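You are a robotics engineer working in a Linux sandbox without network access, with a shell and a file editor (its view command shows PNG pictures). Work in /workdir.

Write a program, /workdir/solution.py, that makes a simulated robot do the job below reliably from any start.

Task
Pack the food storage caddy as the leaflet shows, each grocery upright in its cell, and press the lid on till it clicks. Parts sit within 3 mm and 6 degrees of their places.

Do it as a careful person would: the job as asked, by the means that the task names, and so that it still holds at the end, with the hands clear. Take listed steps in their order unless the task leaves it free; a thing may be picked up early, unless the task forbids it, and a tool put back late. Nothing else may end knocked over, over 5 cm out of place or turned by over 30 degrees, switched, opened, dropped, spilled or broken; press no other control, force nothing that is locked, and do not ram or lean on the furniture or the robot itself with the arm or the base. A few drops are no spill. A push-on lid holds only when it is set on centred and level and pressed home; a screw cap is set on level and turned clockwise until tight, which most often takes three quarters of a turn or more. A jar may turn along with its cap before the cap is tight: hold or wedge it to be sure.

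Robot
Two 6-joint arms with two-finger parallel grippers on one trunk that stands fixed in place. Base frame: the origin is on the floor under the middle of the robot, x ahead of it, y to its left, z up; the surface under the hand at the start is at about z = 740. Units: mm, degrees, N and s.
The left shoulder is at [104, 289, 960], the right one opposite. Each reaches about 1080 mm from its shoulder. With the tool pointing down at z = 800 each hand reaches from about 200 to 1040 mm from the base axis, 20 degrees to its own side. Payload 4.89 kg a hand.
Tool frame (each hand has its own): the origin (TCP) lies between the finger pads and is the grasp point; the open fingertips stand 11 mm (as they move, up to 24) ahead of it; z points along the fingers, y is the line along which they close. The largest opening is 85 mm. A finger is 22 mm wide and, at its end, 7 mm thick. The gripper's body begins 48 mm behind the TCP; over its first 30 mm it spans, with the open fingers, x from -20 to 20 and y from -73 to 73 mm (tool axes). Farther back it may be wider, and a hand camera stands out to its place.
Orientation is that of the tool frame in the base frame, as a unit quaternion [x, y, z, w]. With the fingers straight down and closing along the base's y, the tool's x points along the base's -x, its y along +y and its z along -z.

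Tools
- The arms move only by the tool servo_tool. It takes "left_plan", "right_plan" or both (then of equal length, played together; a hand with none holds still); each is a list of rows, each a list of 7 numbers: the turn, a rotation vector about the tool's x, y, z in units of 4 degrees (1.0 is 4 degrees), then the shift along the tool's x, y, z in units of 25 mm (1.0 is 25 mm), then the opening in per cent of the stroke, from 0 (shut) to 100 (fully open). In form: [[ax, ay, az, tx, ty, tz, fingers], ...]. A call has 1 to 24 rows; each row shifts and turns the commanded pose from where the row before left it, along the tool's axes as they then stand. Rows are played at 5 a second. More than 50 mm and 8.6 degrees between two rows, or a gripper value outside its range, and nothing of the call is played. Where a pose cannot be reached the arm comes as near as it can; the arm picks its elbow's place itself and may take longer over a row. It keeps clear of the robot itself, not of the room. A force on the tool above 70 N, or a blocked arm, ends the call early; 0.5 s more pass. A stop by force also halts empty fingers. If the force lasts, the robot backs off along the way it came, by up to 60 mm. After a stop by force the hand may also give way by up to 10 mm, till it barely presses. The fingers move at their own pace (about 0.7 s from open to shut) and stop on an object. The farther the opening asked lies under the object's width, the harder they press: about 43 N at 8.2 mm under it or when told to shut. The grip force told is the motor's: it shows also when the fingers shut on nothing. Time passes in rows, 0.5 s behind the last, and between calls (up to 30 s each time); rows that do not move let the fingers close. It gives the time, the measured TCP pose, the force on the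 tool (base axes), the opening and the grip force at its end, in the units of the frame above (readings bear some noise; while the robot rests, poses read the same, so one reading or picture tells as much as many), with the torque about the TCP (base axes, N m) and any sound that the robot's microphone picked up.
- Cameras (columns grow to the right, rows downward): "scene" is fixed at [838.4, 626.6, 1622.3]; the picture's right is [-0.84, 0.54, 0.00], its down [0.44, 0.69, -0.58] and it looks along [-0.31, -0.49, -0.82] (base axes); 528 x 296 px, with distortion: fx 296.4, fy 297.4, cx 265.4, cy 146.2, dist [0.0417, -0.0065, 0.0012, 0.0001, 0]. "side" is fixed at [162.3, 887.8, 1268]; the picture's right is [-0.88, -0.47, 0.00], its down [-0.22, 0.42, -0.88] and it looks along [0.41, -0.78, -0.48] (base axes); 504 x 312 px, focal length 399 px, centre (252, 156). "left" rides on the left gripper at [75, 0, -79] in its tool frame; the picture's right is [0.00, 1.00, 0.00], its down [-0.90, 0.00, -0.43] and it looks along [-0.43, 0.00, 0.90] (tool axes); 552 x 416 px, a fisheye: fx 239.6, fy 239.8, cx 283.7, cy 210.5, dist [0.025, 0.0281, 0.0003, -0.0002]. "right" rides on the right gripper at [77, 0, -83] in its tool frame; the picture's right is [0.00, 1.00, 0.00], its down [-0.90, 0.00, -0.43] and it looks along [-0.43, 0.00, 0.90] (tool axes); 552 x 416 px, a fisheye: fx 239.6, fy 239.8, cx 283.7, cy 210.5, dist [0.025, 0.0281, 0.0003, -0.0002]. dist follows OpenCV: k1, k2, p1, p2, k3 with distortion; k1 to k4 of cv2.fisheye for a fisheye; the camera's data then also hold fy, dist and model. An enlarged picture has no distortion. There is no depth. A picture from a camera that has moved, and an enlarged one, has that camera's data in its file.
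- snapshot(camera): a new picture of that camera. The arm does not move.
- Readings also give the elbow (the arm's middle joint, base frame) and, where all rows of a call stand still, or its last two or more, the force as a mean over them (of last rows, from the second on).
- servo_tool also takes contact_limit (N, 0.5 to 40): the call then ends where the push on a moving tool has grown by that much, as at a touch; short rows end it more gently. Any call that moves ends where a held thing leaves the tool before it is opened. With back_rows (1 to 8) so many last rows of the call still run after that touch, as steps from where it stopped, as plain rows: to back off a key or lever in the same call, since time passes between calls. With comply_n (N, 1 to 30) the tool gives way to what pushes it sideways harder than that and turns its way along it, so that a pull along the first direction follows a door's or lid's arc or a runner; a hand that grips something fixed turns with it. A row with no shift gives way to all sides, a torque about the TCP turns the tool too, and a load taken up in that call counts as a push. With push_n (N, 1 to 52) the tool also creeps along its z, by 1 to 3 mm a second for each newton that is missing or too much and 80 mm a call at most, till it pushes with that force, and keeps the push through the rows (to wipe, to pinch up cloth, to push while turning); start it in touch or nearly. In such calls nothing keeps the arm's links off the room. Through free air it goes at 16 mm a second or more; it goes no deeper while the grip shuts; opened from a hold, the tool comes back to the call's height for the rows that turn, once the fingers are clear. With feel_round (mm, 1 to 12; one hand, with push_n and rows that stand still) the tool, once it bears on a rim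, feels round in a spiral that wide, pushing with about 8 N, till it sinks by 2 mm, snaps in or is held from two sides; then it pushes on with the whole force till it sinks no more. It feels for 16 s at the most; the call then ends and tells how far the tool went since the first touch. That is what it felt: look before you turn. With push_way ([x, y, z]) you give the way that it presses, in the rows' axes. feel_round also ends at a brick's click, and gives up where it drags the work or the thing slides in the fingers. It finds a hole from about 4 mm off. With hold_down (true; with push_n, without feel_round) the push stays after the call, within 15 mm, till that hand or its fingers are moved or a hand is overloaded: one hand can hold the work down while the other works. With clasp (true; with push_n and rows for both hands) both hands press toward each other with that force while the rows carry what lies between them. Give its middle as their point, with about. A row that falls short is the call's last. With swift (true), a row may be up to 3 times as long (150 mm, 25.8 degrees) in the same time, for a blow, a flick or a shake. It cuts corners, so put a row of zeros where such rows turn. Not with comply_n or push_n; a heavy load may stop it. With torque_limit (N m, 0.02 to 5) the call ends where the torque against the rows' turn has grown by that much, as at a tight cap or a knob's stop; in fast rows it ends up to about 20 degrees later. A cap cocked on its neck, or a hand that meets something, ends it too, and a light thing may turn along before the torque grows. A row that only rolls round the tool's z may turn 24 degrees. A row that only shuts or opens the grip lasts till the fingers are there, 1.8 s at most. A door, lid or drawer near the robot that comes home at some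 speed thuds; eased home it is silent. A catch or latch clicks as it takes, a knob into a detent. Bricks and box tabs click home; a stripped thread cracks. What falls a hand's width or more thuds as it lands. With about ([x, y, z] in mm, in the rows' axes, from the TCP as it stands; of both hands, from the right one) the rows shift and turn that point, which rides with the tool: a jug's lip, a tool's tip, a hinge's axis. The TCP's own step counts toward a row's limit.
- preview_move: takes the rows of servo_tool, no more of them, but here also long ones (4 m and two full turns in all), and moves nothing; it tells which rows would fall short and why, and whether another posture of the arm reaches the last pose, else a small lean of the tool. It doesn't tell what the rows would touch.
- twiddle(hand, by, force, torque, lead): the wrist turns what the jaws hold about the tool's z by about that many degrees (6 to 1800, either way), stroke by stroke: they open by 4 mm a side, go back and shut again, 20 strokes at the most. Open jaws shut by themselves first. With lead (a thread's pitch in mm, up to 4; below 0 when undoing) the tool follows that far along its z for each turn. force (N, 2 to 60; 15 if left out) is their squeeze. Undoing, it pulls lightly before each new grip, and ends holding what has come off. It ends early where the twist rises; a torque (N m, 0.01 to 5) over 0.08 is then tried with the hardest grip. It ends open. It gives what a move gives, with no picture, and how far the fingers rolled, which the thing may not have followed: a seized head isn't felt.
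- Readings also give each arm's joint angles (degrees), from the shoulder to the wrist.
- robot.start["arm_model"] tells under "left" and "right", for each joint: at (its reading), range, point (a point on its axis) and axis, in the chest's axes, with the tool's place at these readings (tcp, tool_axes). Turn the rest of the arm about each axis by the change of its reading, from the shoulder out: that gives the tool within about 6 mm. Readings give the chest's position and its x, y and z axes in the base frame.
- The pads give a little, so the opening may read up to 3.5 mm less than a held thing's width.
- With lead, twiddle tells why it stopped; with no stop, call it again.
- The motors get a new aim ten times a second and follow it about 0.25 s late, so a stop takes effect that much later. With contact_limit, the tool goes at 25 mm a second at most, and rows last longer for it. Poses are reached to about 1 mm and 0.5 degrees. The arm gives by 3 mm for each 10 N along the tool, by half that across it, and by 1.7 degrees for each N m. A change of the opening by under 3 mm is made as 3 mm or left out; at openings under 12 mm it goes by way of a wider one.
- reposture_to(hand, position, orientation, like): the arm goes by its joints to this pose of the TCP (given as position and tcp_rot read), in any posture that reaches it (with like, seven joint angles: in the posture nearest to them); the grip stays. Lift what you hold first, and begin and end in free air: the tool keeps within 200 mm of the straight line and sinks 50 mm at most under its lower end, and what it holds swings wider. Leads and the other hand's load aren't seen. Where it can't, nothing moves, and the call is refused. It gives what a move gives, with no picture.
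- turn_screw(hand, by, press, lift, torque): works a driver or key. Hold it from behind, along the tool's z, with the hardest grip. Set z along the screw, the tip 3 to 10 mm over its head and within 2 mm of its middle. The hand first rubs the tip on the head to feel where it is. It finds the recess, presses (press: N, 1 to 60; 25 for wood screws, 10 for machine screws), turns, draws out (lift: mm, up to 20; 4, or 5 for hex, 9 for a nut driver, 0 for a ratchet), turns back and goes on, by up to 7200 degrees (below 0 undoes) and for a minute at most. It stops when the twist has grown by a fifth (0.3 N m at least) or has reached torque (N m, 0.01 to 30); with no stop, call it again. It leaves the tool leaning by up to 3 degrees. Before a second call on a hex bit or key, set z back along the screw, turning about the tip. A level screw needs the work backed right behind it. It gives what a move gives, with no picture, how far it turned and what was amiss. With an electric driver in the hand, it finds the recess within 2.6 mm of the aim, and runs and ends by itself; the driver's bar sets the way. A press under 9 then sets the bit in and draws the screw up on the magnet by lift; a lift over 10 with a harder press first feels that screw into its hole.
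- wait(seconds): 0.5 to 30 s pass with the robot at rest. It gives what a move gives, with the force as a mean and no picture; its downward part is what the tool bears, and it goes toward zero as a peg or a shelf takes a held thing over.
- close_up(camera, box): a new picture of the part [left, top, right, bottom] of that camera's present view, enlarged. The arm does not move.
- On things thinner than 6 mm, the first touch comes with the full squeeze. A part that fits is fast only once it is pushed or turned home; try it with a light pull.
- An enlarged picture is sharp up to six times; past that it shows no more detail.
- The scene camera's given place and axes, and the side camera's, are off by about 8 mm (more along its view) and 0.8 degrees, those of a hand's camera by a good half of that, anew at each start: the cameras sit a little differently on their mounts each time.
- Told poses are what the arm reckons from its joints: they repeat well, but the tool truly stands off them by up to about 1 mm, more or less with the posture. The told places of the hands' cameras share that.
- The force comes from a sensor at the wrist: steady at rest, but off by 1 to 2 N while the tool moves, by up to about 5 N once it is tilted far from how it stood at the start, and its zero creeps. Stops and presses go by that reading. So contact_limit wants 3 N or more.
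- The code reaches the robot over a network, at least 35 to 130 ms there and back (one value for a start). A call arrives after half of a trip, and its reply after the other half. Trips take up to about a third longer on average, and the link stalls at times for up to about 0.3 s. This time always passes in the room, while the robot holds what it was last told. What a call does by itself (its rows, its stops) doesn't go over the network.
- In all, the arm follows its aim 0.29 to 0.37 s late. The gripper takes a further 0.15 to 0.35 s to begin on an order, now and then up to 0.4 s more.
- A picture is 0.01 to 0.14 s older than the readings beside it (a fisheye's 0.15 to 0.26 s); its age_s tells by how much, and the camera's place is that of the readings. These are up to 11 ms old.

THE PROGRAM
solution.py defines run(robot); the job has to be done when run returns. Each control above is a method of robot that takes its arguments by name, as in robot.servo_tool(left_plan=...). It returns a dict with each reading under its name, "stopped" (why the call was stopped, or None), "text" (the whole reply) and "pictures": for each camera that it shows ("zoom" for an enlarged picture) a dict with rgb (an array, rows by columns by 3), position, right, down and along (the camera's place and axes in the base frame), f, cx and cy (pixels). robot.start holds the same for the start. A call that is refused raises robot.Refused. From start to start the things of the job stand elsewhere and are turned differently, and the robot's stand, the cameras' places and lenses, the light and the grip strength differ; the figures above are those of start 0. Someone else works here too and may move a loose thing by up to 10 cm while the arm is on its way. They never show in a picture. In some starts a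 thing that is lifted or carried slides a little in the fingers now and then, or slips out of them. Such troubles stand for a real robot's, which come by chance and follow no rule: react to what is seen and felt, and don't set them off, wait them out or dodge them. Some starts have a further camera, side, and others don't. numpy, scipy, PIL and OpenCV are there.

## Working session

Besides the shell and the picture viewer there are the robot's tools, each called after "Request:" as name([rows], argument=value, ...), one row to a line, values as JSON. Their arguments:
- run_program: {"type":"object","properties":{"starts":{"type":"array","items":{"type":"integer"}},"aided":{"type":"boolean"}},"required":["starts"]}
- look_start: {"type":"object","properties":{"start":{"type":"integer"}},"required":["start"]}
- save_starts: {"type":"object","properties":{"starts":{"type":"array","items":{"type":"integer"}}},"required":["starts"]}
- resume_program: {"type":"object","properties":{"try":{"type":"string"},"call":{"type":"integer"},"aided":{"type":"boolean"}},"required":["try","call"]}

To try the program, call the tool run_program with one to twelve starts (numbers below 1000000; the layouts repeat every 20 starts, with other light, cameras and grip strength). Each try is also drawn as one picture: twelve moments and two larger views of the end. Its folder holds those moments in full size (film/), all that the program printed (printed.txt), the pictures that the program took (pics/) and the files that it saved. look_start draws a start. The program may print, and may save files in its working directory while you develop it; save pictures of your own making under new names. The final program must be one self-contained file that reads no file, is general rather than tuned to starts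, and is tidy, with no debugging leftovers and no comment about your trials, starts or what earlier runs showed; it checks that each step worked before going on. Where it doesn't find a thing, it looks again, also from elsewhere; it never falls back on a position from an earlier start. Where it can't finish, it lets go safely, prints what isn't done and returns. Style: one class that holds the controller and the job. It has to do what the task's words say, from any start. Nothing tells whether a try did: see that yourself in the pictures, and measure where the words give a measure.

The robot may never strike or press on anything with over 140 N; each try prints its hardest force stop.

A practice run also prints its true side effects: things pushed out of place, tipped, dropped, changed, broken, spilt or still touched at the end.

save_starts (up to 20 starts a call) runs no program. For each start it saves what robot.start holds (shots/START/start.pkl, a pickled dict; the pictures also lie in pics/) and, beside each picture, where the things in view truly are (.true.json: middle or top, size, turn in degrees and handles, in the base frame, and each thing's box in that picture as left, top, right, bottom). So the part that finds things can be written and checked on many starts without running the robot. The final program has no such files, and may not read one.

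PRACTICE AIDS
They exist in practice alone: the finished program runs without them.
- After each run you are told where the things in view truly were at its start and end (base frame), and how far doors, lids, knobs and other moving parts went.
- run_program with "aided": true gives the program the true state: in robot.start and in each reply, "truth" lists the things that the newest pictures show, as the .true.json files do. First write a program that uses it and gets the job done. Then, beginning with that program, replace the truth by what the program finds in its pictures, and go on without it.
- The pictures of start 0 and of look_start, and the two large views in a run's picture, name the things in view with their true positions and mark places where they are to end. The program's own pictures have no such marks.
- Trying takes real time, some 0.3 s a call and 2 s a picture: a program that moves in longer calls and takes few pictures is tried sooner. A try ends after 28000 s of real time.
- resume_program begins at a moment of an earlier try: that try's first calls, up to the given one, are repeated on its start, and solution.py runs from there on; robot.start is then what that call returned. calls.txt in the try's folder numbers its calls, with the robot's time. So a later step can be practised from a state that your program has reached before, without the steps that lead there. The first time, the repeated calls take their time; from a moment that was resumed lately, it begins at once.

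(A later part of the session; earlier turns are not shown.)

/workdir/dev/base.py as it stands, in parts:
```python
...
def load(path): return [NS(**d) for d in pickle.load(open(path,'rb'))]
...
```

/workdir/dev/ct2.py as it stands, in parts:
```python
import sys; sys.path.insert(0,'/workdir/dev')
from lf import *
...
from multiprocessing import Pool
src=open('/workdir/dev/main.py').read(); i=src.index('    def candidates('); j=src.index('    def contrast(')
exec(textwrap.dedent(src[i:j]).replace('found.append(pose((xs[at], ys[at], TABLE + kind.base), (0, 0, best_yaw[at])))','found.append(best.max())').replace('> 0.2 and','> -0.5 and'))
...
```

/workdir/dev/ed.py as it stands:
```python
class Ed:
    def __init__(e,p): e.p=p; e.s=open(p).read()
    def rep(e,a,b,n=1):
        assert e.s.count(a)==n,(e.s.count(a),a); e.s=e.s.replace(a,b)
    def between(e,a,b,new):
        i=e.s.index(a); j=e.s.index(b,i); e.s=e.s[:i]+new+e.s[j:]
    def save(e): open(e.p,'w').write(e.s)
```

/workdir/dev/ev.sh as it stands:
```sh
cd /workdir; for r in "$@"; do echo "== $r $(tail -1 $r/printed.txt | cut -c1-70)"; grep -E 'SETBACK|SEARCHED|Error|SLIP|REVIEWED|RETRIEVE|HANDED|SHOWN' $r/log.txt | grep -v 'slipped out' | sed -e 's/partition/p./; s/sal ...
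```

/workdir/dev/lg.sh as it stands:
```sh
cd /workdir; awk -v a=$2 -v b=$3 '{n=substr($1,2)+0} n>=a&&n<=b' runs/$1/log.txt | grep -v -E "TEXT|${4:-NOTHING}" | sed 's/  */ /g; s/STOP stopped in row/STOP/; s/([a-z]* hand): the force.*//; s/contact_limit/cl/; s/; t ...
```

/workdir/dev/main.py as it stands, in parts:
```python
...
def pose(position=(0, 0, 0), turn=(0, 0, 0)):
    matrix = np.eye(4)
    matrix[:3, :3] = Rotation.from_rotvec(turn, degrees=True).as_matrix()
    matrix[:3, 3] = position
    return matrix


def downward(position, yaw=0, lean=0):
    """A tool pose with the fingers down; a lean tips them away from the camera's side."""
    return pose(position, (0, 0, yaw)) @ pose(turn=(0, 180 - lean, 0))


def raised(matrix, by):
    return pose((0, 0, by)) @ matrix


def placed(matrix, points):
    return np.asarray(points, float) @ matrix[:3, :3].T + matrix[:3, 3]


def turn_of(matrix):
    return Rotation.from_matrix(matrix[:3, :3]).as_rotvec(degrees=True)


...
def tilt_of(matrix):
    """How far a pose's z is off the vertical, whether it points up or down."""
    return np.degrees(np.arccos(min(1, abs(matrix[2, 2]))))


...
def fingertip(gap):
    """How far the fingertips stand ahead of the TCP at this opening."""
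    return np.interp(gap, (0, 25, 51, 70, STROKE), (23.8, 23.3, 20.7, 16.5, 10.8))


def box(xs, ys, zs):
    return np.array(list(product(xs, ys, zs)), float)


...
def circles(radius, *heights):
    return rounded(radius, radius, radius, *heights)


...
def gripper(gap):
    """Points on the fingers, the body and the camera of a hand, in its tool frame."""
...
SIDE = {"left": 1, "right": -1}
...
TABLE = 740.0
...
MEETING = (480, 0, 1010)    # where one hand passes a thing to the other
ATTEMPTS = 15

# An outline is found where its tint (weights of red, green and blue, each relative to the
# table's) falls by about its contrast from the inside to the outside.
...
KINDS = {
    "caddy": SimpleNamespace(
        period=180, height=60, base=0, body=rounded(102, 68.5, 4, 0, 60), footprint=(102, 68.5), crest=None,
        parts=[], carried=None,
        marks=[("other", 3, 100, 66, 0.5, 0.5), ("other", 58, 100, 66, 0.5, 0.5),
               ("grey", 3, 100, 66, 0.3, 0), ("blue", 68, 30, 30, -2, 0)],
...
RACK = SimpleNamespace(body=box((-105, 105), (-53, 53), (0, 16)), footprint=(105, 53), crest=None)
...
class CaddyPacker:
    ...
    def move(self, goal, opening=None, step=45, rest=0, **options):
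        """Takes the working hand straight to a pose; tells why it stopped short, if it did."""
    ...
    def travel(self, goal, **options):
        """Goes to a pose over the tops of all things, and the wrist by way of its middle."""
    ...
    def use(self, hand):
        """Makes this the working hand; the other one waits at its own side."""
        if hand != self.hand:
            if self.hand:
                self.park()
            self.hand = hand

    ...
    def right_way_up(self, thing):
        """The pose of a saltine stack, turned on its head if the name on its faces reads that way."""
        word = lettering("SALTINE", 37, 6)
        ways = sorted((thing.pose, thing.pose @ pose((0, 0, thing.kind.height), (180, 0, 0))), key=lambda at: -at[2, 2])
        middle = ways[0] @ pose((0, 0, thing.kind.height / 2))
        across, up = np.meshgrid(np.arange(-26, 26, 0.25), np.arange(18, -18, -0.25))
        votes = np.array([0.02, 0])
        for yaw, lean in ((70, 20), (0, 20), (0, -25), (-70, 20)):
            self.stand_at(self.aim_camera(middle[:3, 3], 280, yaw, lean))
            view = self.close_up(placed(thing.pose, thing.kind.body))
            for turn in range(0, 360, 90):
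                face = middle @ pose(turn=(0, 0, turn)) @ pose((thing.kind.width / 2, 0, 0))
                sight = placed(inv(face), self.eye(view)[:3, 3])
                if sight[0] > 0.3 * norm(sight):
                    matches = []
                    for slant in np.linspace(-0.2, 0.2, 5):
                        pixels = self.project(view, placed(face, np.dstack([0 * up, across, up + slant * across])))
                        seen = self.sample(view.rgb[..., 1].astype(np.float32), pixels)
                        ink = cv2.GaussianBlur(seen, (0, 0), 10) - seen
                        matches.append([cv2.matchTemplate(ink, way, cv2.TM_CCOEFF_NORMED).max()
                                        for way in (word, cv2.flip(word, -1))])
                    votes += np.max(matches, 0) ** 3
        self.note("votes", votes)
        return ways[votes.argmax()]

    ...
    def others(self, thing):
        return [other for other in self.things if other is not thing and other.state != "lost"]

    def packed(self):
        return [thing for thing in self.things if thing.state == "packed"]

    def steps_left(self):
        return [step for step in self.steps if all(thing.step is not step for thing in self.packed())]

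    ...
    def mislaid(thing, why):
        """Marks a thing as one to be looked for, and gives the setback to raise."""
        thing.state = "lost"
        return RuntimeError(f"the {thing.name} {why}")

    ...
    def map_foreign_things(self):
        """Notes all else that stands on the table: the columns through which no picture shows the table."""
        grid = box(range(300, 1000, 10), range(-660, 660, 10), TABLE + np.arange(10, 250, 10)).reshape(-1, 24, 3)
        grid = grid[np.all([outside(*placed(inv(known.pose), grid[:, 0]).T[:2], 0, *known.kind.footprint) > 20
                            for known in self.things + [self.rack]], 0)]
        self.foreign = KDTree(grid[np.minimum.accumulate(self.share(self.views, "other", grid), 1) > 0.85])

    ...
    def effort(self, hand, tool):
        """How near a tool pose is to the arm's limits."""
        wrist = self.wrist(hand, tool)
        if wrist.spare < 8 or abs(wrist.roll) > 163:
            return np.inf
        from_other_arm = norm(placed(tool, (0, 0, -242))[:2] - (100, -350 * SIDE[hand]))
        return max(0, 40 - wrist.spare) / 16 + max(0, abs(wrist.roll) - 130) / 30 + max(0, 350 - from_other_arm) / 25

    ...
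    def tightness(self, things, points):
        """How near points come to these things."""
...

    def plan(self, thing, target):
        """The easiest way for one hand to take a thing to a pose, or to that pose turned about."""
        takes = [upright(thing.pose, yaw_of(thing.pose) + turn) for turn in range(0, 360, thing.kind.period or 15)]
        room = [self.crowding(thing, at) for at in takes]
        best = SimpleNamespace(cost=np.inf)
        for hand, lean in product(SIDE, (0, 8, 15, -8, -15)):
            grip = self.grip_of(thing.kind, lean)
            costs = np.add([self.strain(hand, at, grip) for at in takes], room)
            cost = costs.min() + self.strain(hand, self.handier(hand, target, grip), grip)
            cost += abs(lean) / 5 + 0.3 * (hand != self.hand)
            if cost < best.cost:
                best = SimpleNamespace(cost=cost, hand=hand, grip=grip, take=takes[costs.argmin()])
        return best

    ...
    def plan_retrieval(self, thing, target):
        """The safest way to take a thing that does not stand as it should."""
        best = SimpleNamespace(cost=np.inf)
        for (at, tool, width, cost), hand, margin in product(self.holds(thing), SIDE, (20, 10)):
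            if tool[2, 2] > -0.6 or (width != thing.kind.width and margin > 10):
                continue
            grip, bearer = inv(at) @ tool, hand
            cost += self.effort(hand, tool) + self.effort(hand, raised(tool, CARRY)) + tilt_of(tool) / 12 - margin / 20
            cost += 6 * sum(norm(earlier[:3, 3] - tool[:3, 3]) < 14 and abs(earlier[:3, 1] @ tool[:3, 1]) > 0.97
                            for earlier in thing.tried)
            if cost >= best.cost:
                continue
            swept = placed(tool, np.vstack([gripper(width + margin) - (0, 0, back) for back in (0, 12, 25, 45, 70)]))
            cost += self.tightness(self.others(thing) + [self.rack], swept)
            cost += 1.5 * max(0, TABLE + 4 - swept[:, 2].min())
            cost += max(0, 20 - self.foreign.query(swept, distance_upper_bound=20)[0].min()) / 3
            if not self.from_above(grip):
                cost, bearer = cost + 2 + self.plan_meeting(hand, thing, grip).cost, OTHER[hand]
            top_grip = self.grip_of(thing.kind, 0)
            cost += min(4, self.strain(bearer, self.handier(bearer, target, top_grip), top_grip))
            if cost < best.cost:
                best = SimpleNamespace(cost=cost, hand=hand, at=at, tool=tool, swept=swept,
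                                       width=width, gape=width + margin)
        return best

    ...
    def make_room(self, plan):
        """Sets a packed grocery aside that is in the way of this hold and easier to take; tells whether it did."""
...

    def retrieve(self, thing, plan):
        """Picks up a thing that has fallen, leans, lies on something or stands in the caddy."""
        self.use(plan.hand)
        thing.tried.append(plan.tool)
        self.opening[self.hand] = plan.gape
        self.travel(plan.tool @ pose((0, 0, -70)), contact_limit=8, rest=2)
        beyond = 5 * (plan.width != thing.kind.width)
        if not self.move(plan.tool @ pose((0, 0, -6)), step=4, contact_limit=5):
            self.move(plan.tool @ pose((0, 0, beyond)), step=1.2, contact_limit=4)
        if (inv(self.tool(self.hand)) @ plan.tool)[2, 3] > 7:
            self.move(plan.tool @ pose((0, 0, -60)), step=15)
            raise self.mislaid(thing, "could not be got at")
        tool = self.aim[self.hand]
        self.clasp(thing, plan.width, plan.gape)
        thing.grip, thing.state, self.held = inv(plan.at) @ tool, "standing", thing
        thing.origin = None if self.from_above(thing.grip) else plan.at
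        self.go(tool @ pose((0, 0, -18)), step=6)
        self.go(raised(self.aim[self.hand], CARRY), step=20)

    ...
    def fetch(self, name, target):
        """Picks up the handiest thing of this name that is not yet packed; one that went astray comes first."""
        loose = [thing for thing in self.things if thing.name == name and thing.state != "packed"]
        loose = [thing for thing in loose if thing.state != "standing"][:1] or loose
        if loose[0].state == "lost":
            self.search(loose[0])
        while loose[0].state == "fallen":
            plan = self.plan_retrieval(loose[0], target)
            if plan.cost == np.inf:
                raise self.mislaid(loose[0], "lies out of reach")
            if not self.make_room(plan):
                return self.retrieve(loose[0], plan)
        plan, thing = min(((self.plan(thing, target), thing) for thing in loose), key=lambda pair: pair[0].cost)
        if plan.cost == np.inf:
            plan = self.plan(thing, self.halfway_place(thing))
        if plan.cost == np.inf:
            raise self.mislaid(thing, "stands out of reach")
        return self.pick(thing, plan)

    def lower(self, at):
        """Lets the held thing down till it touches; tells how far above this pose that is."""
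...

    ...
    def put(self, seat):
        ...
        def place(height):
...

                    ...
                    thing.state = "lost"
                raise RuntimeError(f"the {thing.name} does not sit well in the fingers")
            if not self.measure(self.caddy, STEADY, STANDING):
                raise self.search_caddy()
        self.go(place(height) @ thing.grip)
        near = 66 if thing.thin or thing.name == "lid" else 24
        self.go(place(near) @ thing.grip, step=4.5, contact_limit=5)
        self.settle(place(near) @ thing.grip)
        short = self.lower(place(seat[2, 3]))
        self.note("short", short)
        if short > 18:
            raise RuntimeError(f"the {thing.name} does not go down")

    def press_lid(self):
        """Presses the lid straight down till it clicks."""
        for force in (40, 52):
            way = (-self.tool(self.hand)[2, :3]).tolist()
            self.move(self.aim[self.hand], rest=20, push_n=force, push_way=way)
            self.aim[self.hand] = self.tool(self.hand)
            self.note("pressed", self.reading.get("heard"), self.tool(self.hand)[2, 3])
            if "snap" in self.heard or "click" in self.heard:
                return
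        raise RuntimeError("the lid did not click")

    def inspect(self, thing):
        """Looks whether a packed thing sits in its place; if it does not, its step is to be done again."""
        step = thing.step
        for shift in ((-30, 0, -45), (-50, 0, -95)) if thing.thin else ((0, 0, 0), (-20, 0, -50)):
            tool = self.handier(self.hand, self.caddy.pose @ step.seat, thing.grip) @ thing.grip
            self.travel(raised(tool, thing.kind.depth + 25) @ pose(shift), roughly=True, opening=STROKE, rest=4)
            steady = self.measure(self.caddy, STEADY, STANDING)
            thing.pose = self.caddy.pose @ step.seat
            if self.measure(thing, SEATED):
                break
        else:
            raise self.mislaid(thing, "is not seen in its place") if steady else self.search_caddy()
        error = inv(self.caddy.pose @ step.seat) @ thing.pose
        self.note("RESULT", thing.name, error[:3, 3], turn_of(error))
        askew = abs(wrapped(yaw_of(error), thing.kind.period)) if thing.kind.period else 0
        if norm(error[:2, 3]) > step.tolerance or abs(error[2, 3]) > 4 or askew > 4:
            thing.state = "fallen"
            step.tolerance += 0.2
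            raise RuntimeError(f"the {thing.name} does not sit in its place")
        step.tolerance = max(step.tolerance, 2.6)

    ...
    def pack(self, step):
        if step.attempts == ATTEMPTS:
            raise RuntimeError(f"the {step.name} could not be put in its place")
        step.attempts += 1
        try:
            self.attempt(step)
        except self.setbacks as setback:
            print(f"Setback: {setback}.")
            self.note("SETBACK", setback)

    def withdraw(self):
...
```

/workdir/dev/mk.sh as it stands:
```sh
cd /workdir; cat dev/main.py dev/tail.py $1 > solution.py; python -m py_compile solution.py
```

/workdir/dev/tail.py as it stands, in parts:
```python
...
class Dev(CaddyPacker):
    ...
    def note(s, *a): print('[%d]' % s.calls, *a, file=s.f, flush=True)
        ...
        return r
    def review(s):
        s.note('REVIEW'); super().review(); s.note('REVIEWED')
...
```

View /workdir/v/b.png

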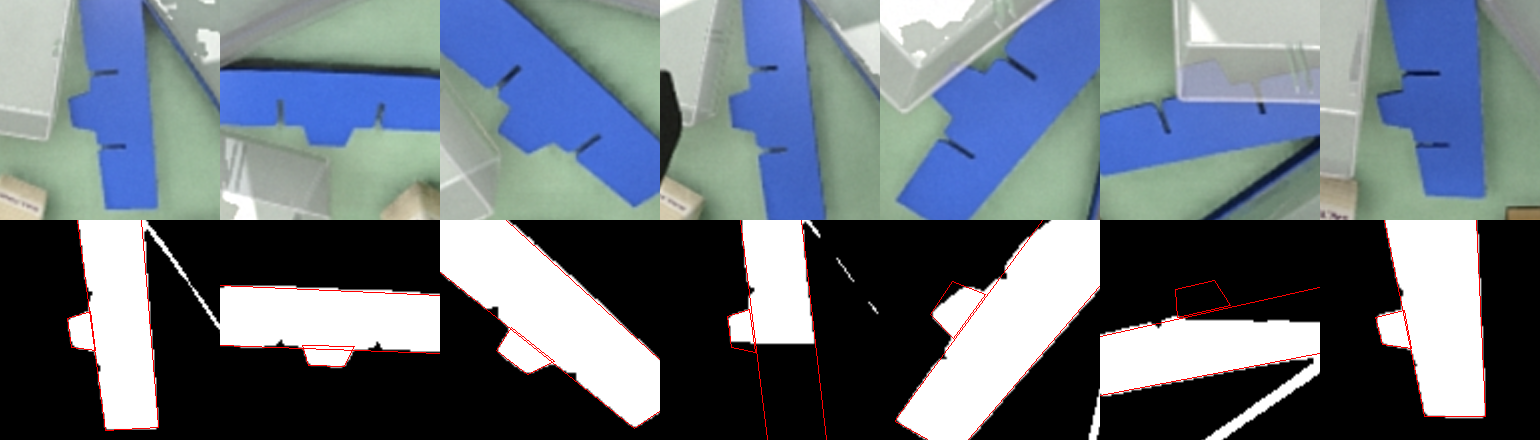

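```bash
cd /workdir && ls dev; ls -t dev/x_*.py | head -3 | tail -2 | xargs -I{} sh -c 'echo == {}; cat {}' | cut -c1-260 | head -70; sed -n 88,96p runs/020_start37/calls.txt | cut -c1-200
```

```text
a1.py
a2.py
a3.py
a4.py
a5.py
a6.py
a7.py
allfit.py
b1.py
b2.py
b3.py
b4.py
ba.py
base.py
c1.py
c2.py
c3.py
c4.py
cad0.py
cad1.py
cadv.py
ct.py
ct2.py
drops.py
ed.py
ev.sh
fin.py
gv.py
lf.py
lg.sh
loc.py
lt.py
lv.py
main.py
main_v1.py
main_v2.py
main_v3.py
main_v4.py
main_v5.py
main_v6.py
mk.sh
mont.py
ob.py
pr.py
refit.py
runloc.sh
sh.py
shl.py
shl2.py
summ.py
t1.py
t2.py
t3.py
t4.py
tail.py
tr.py
x_drop.py
x_pinch.py
x_rec.py
x_slip.py
== dev/x_pinch.py

def run(robot):
    import pickle
    s = CaddyPacker.__new__(CaddyPacker); s.reading = robot.start; s.hand = 'right'; s.held = None; s.heard = ''
    s.robot = SimpleNamespace(servo_tool=robot.servo_tool, start=pickle.load(open('/workdir/shots/5/start.pkl', 'rb'))); s.aim = {h: s.tool(h) for h in SIDE}; s.opening = {'right': 60}
    def plate_():
        t = [t for t in s.reading['truth'] if t['name'] == 'short partition']
        return min(t, key=lambda t: norm(np.array(t['centre'][:2]) - (400, -160)))
    def z(): return round(s.tool('right')[2, 3] - 740, 1)
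    def st(): d = s.reading; t = plate_(); return 'z %.1f w %.1f g %.0f Fz %.0f | %s %s' % (z(), d['right_gripper_width'], d['right_grasp_force'], d['right_ft_force'][2], placed(inv(s.tool('right')), t['centre']).round(0), t.get('tilt'))
    t = plate_(); yaw0 = t['yaw']; off = (np.array([449.3, -139.2]) - t['centre'][:2])
    for name, x, flip, tip, gap, press, asks in (('flip', 50, 180, 0, 60, 0, (46,)), ('tilt+', 50, 0, 1.2, 60, 3, (46,)), ('tilt-', 50, 0, -1.2, 60, 3, (46,)), ('steps', 50, 0, 0, 64, 3, (58, 55, 52)),
            ('steps', 50, 0, 0, 64, 3, (57, 54, 51)), ('near', 30, 0, 0, 60, 4, (49,)), ('tab', 0, 90, 0, 46, 3, (30,)), ('tab', 0, 90, 0, 46, 3, (24,))):
        t = plate_(); yaw = wrapped(t['yaw'], 180); f = pose((*t['centre'][:2], 0), (0, 0, yaw))
        xy = placed(f, (x, -10, 0) if x else (0, 29, 0))[:2]; yaw = wrapped(yaw - flip)
        at = lambda z: downward((*xy, z), yaw) @ pose(turn=(tip, 0, 0))
        s.travel(at(800), opening=gap, rest=4); s.move(at(768), step=6); s.move(at(750), step=1, contact_limit=4)
        print('--', name, 'touch', st()); a = at(s.tool('right')[2, 3] - press)
        for ask in asks: s.move(a, opening=ask, rest=4); print(' shut', ask, st())
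        s.move(raised(a, 14), step=2, rest=2); print(' up  ', st())
        s.move(raised(a, 6), step=6); s.move(raised(a, 6), opening=64, rest=4); s.move(raised(a, 50))
== dev/x_rec.py

class Rec(Dev):
    most = 20
    def pack(s, name, seat):
        s.n = getattr(s, 'n', -1) + 1
        if s.n in (1, 3, 5, 7):
            s.fetch(name, s.caddy.pose @ seat); thing = s.held; at = s.halfway_place(thing)
            if thing.thin: at = min((pose((x, y, 740)) for x in range(400, 700, 30) for y in range(-250, 251, 30)), key=lambda a: -s.room(thing, placed(a, [(0, 0, 10)]) * (1, 1, 0) + (0, 0, 750)) * 0 - min(150, min(apart(a, o.pose) - o.kind.footprint[0] for o 
            tool = downward((at[0, 3], at[1, 3], 740 + thing.grip[2, 3] + 25), yaw_of(s.aim[s.hand]) * 0.5) @ pose(turn=(30, 0, 0) if thing.thin else (0, 42, 0))
            s.travel(tool); s.let_go(); s.move(tool, opening=STROKE, rest=8); s.move(tool @ pose((0, 0, -60))); thing.state = 'lost'; s.note('DROP', name)
        super().pack(name, seat)
        if s.n == 7: raise RuntimeError('enough')
def run(robot):
    d = Rec(robot)
    try: d.do_job()
    except Exception: d.note(traceback.format_exc()); print(traceback.format_exc()[-300:])
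    d.save()
88 160.6 s snapshot
89 163.0 s servo_tool
90 163.1 s snapshot
91 166.4 s servo_tool
92 166.5 s snapshot
93 175.1 s servo_tool
94 176.1 s servo_tool
95 178.8 s servo_tool
96 181.4 s servo_tool
```

```bash
cd /workdir && python - <<'EOF'
import sys; sys.path.insert(0,'/workdir/dev')
from ed import Ed
e=Ed('/workdir/dev/main.py')
e.rep('''            cost += self.tightness(self.others(thing) + [self.rack], swept)
            cost += 1.5 * max(0, TABLE + 4 - swept[:, 2].min())
            cost += max(0, 20 - self.foreign.query(swept, distance_upper_bound=20)[0].min()) / 3
''','''            cost += self.hindrance(thing, swept) + 1.5 * max(0, TABLE + 4 - swept[:, 2].min())
''')
e.rep('''    def plan(self, thing, target):
''','''    def hindrance(self, thing, points):
        """How near points come to anything but this thing."""
        gap = self.foreign.query(points, distance_upper_bound=20)[0].min()
        return self.tightness(self.others(thing) + [self.rack], points) + max(0, 20 - gap) / 3

    def plan(self, thing, target):
''')
e.rep('''    def retrieve(self, thing, plan):
''','''    def draw_clear(self, thing, plan):
        """If this hold on a flat partition is blocked, draws it away under the closed fingertips."""
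        if not thing.thin or tilt_of(thing.pose) < 75 or self.hindrance(thing, plan.swept) < 5:
            return
        face = placed(thing.pose, box(np.linspace(-1, 1, 21) * thing.kind.footprint[0], [0], (0, 50)))
        shift = min(np.vstack([circles(length, 0)[::2] for length in (30, 55, 80)]),
                    key=lambda way: self.hindrance(thing, plan.swept + way) + norm(way) / 40
                    + self.hindrance(thing, np.r_[face + way, face + way / 2]))
        tips = [downward(face.mean(0) + (0, 0, fingertip(0)), yaw) for yaw in range(-90, 91, 15)]
        tool = min(tips, key=lambda at: self.effort(plan.hand, at) + self.effort(plan.hand, pose(shift) @ at)
                   + sum(self.hindrance(thing, placed(at, gripper(0)) + shift * part) for part in (0, 0.5, 1)))
        self.use(plan.hand)
        thing.state = "lost"
        self.travel(raised(tool, 70), opening=0, rest=2)
        if not self.move(raised(tool, 8), step=4, contact_limit=5):
            self.move(raised(tool, -6), step=1.2, contact_limit=4)
        self.move(pose(shift) @ self.aim[self.hand], step=4, push_n=PUSH)
        self.move(raised(self.tool(self.hand), 70), step=15)
        raise RuntimeError(f"the {thing.name} had to be drawn clear")

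    def retrieve(self, thing, plan):
''')
e.rep('''            if not self.make_room(plan):
                return''','''            if not self.make_room(plan):
                self.draw_clear(loose[0], plan)
                return''')
e.rep('ATTEMPTS = 15\n','ATTEMPTS = 15\nPUSH = 6\n')
e.save()
EOF
cat > dev/x_res.py <<'EOF'

def resumed(robot, run, index, hand):
    D = pickle.load(open('/workdir/runs/%s/fits.pkl' % run, 'rb')); l = D['located'][index]
    first = pickle.load(open('/workdir/shots/5/start.pkl', 'rb'))
    class R:
        start = first; Refused = robot.Refused
        def __getattr__(w, n): return getattr(robot, n)
    s = Dev(R()); s.reading = robot.start if 'left_position' in robot.start else robot.wait(seconds=0.5)
    s.aim = {h: s.tool(h) for h in SIDE}; s.hand = hand; s.mount, s.bracket, s.table_colour = D['mount'], D['bracket'], D['table']
    s.views = [SimpleNamespace(held=None, **v) for v in D['views']]; s.lens = {v.hand: v for v in s.views}
    mk = lambda name, at, state='standing': SimpleNamespace(name=name, kind=KINDS[name], pose=at, thin='partition' in name, state=state, step=None, origin=None, tried=[])
    s.things = [mk(n, at) for n, at in l['known']]; s.things.insert(1, mk(l['name'], l['at'], 'fallen')); s.caddy = s.things[0]
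    s.rack = SimpleNamespace(kind=RACK, pose=l['rack']); s.map_foreign_things(); s.calls = 60
    return s
def run(robot):
    s = resumed(robot, '020_start37', 1, 'left'); s.most = 3
    try:
        while len(s.packed()) < 1: s.pack(s.steps_left()[0])
    except Exception: s.note(traceback.format_exc()); print(traceback.format_exc()[-300:])
    s.save()
EOF
grep -E '^\[9[0-3]\]' runs/020_start37/log.txt | cut -c1-100; sh dev/mk.sh dev/x_res.py; cat /tmp/g3.txt
```

```text
[91]   mv l [603.2  69.5 948.6] yaw -0.0 {'opening': 85.3} e [ 0.1 -0.2  0.6] [ 0.2 -0.2  0.1] F [1.
[92]  LOCATE 1 long partition 0.57 [711.  74. 746.] tilt 95 err [-0. -1.  1.] true tilt 98
[92] SEARCHED long partition fallen [711.  74. 746.] tilt 95 err [-0. -1.  1.] true tilt 98
[92]  RETRIEVE long partition cost 18.1 right tilt 0 roll -110 grip [  1. -22.  63.] [-0.04  0.99  0
[93]   mv l [ 450.  560. 1100.] yaw -0.0 {'opening': 85.3} e [-1.4  0.4  2.7] [ 0.5 -0.1  0.1] F [-0
```

Request:
resume_program(try="020_start37", call=92, aided=true)

```text
start 37: the program ran to its end; ended at 332 s after 82 calls; force stops 0; side effects: none; picture: runs/021_start37/film.png
truly, at the start (base frame, mm): storage caddy middle [608.0, -22.0, 770.0], turned -10.0 degrees; long partition middle [906.0, 247.0, 780.0], turned -89.0 degrees; short partition middle [871.0, 246.0, 780.0], turned -89.0 degrees; short partition middle [836.0, 245.0, 780.0], turned -89.0 degrees; tomato paste can middle [467.0, -216.0, 783.0], turned 40.0 degrees; tomato paste can middle [579.0, -334.0, 783.0], turned 44.0 degrees; saltine stack middle [803.0, -15.0, 783.0], turned -25.0 degrees; saltine stack middle [790.0, -204.0, 783.0], turned 21.0 degrees; salsa jar middle [673.0, -225.0, 780.0],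 turned 49.0 degrees; salsa jar middle [875.0, -92.0, 780.0], turned 77.0 degrees; caddy lid middle [647.0, 210.0, 777.0], turned 37.0 degrees; partition block middle [870.0, 246.0, 748.0], turned -89.0 degrees; medium sauce bottle middle [705.0, 443.0, 799.0], turned -115.0 degrees; hot sauce bottle middle [787.0, 443.0, 799.0], turned -105.0 degrees; price ticket middle [632.0, 447.0, 770.0], turned -90.0 degrees; mild sauce bottle middle [869.0, 443.0, 799.0], turned -80.0 degrees
truly, at the end (base frame, mm): storage caddy middle [608.0, -22.0, 770.0], turned -10.0 degrees; long partition middle [608.0, -22.0, 779.0], turned 170.0 degrees; short partition middle [873.0, 246.0, 780.0], turned -89.0 degrees; short partition middle [838.0, 245.0, 780.0], turned -89.0 degrees; tomato paste can middle [467.0, -216.0, 783.0], turned 40.0 degrees; tomato paste can middle [579.0, -334.0, 783.0], turned 44.0 degrees; saltine stack middle [803.0, -15.0, 783.0], turned -25.0 degrees; saltine stack middle [790.0, -204.0, 783.0], turned 21.0 degrees; salsa jar middle [673.0, -225.0, 780.0], turned 49.0 degrees; salsa jar middle [875.0, -92.0, 780.0], turned 77.0 degrees; caddy lid middle [646.0, 210.0, 777.0], turned 37.0 degrees; leaflet middle [1040.0, -63.0, 873.0], turned -92.0 degrees; yellow mailer left front ear middle [422.0, -613.0, 741.0], turned to -0.0 degrees (shut 90.0, open 0.0); yellow mailer left wall top middle [514.0, -570.0, 741.0], turned to 0.0 degrees (shut 90.0, open 0.0); yellow mailer left inner wall middle [514.0, -536.0, 741.0], turned to 0.0 degrees (shut 90.0, open 0.0); partition block middle [871.0, 246.0, 748.0], turned -89.0 degrees
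truly, parts that move: yellow mailer left front ear turns from 90 (shut) to 0 (open) degrees: -0 at the start, -0 to -0 on the way, -0 at the end; yellow mailer left wall top turns from 90 (shut) to 0 (open) degrees: 0 at the start, 0 to 0 on the way, 0 at the end; yellow mailer left inner wall turns from 90 (shut) to 0 (open) degrees: 0 at the start, 0 to 0 on the way, 0 at the end; yellow mailer left outer wall turns from 90 (shut) to 0 (open) degrees: 0 at the start, 0 to 0 on the way, 0 at the end; yellow mailer left back ear turns from 90 (shut) to 0 (open) degrees: 0 at the start, 0 to 0 on the way, 0 at the end; yellow mailer front wall turns from 90 (shut) to 0 (open) degrees: 0 at the start, 0 to 0 on the way, 0 at the end; yellow mailer left lid wing turns from 90 (shut) to 0 (open) degrees: 0 at the start, 0 to 0 on the way, 0 at the end
Setback: the long partition had to be drawn clear.
Looking for the long partition.
```

```bash
cd /workdir && sh dev/lg.sh 021_start37 60 70; sh dev/ev.sh runs/021_start37; cat /tmp/g3.txt
```

```text
[60] RETRIEVE long p. cost 18.1 right tilt 0 roll -110 grip [ 1. -22. 63.] [-0.04 0.99 0.09] gape 44.0 skew 0 tight 10.0
[61] MOVED storage caddy [608. -22. 770.] yaw -10.0 tilt 0 nearest before 99 tool at [603.4 69.4 947.9]
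[61] MOVED long p. [711. 73. 747.] yaw 6.0 tilt 98 nearest before 99 tool at [603.4 69.4 947.9]
[61] MOVED short p. [873. 246. 780.] yaw -89.0 tilt 3 nearest before 99 tool at [603.4 69.4 947.9]
[61] MOVED short p. [838. 245. 780.] yaw -89.0 tilt 3 nearest before 35 tool at [603.4 69.4 947.9]
[61] MOVED tomato paste can [ 467. -216. 783.] yaw 40.0 tilt 0 nearest before 99 tool at [603.4 69.4 947.9]
[61] MOVED tomato paste can [ 579. -334. 783.] yaw 44.0 tilt 0 nearest before 163 tool at [603.4 69.4 947.9]
[61] MOVED saltine stack [803. -15. 783.] yaw -25.0 tilt 0 nearest before 99 tool at [603.4 69.4 947.9]
[61] MOVED saltine stack [ 790. -204. 783.] yaw 21.0 tilt 0 nearest before 189 tool at [603.4 69.4 947.9]
[61] MOVED salsa jar [ 673. -225. 780.] yaw 49.0 tilt 0 nearest before 99 tool at [603.4 69.4 947.9]
[61] MOVED salsa jar [875. -92. 780.] yaw 77.0 tilt 0 nearest before 242 tool at [603.4 69.4 947.9]
[61] MOVED caddy lid [646. 210. 777.] yaw 37.0 tilt 0 nearest before 99 tool at [603.4 69.4 947.9]
[61] mv l [ 450. 560. 1100.] yaw -0.0 {'opening': 85.3} e [-0.1 -1. -0.2] [0.1 0. 0.2] F [0.3, 0.0, -0.2] w 84.8 0.2 t 171.9 
[62] MOVED p. block [871. 246. 748.] yaw -89.0 tilt 0 nearest before 99 tool at [ 450. -559.8 1100.2]
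[62] mv r [710. 83.7 910. ] yaw 60.0 e [-0.6 -2.9 0.9] [ 0. -0. 0.1] F [-0.5, 0.5, 0.2] w 85.3 0.1 t 176.0 
[63] mv r [710. 83.7 910. ] yaw 60.0 e [0.7 0.1 0.3] [ 0.1 -0.1 0.1] F [-0.2, 0.2, 0.2] w 85.3 0.1 t 176.9 
[64] mv r [710. 83.7 841.1] yaw 60.0 {'opening': 0} e [ 0.3 -0.2 -0.5] [-0.1 0.1 0.1] F [0.0, 0.5, 0.1] w 0.0 22.8 t 179.2 
[65] mv r [710. 83.7 779.1] yaw 60.0 {'cl': 5} e [ 0.3 -0.4 0.5] [-0.1 0.1 0.1] F [-0.5, 0.2, -0.1] w 0.0 23.0 t 183.1 
[66] mv r [710. 83.7 765.1] yaw 60.0 {'cl': 4} e [-0. -0.8 -7.9] [-0.1 0.1 0.1] F [-0.4, 0.7, 1.6] w 0.0 23.0 t 185.5 STOP 9 
[67] MOVED long p. [777. 76. 741.] yaw 7.0 tilt 90 nearest before 66 tool at [710.7 83.4 773. ]
[67] mv r [790.5 88.6 773. ] yaw 59.9 {'push_n': 6} e [ 0.4 -0.4 7. ] [-0.1 -0.1 -0. ] F [-2.8, 0.7, 5.9] w 0.0 19.1 t 190.4 
[68] mv r [790.7 88.1 836. ] yaw 59.9 e [ 0. -0.1 2.8] [ 0.2 -0. 0. ] F [0.0, 0.4, 0.2] w 0.0 23.0 t 192.1 
[68] SETBACK the long p. had to be drawn clear
[69] mv r [790.8 88. 910. ] yaw 59.9 e [-0.2 0.7 1. ] [-0. -0.2 -0. ] F [-0.5, 0.7, -0.4] w 0.0 23.1 t 193.7 
[69] SEARCH long p. [707.46 108.49 749.7 ]
[70] mv r [ 675.2 71.7 1066.5] yaw -0.0 {'opening': 85.3} e [1.3 0.2 0.3] [ 0. -0.3 0.1] F [-0.3, 0.5, 0.2] w 85.3 0.1 t 196.4 
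== runs/021_start37 Looking for the long partition.
[60] RETRIEVE long p. cost 18.1 right tilt 0 roll -110 grip [ 1. -22. 63.] [-0.04 0.99 0.09] gape 44.0 skew 0 tight 10.0
[68] SETBACK the long p. had to be drawn clear
[99] SEARCHED long p. fallen [777. 76. 742.] tilt 90 err [ 0. -0. -1.] true tilt 90
[99] RETRIEVE long p. cost 11.1 right tilt 0 roll -107 grip [ -0. -22. 65.] [ 0. 1. -0.] gape 44.0 skew 0 tight 0.3
[121] HANDED [ 481. 3. 1008.] tilt 45 err [-1. -0. 0.] true tilt 45
can 22 score min 0.17 med 0.32 err med 1.4 tilt med 1.7
jar 13 score min 0.15 med 0.34 err med 2.1 tilt med 0.8
lid 3 score min 0.49 med 0.51 err med 0.8 tilt med 0.0
long partition 8 score min 0.40 med 0.56 err med 1.9 tilt med 1.3
saltine stack 14 score min 0.29 med 0.65 err med 1.3 tilt med 0.2
short partition 20 score min 0.17 med 0.46 err med 1.9 tilt med 1.9
  017_start21:4 short partition s 0.47 err 9 dtilt 1 true 2 in False
  017_start3:74 short partition s 0.17 err 387 dtilt 119 true 1 in False
  020_start35:1 short partition s 0.44 err 2 dtilt 8 true 79 in False
```

```bash
cd /workdir && python - <<'EOF'
import sys; sys.path.insert(0,'/workdir/dev')
from ed import Ed
e=Ed('/workdir/dev/main.py')
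e.rep('ATTEMPTS = 15\nPUSH = 6\n','ATTEMPTS = 15\n')
e.rep('push_n=PUSH','push_n=6')
e.rep('''        self.use(plan.hand)
        thing.tried.append(plan.tool)
        self.opening''','''        if plan.cost > 45:
            raise self.mislaid(thing, "cannot be taken safely as it seems to lie")
        self.use(plan.hand)
        thing.state = "lost"
        thing.tried.append(plan.tool)
        self.opening''')
e.rep('''        self.note("votes", votes)\n''','')
e.rep('''        short = self.lower(place(seat[2, 3]))
        self.note("short", short)
        if short > 18:
''','''        if self.lower(place(seat[2, 3])) > 18:
''')
e.rep('''            self.note("pressed", self.reading.get("heard"), self.tool(self.hand)[2, 3])\n''','')
e.rep('''        self.note("RESULT", thing.name, error[:3, 3], turn_of(error))\n''','')
e.rep('''            self.note("SETBACK", setback)\n''','')
e.save()
e=Ed('/workdir/dev/tail.py')
e.rep('''    def review(s):''','''    def lower(s, at):
        r = super().lower(at); s.note('short', r); return r
    def inspect(s, thing):
        try: super().inspect(thing)
        finally:
            error = inv(s.caddy.pose @ thing.step.seat) @ thing.pose; s.note('RESULT', thing.name, error[:3, 3], turn_of(error))
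    def attempt(s, step):
        try: super().attempt(step)
        except s.setbacks as setback: s.note('SETBACK', setback); raise
    def review(s):''')
e.save()
EOF
grep -n "note" dev/main.py; awk 'length>120{print FILENAME": "FNR": "length}' dev/main.py; python -m pyflakes dev/main.py 2>&1 | head; sh dev/mk.sh
```

```text
python3.13: No module named pyflakes
```

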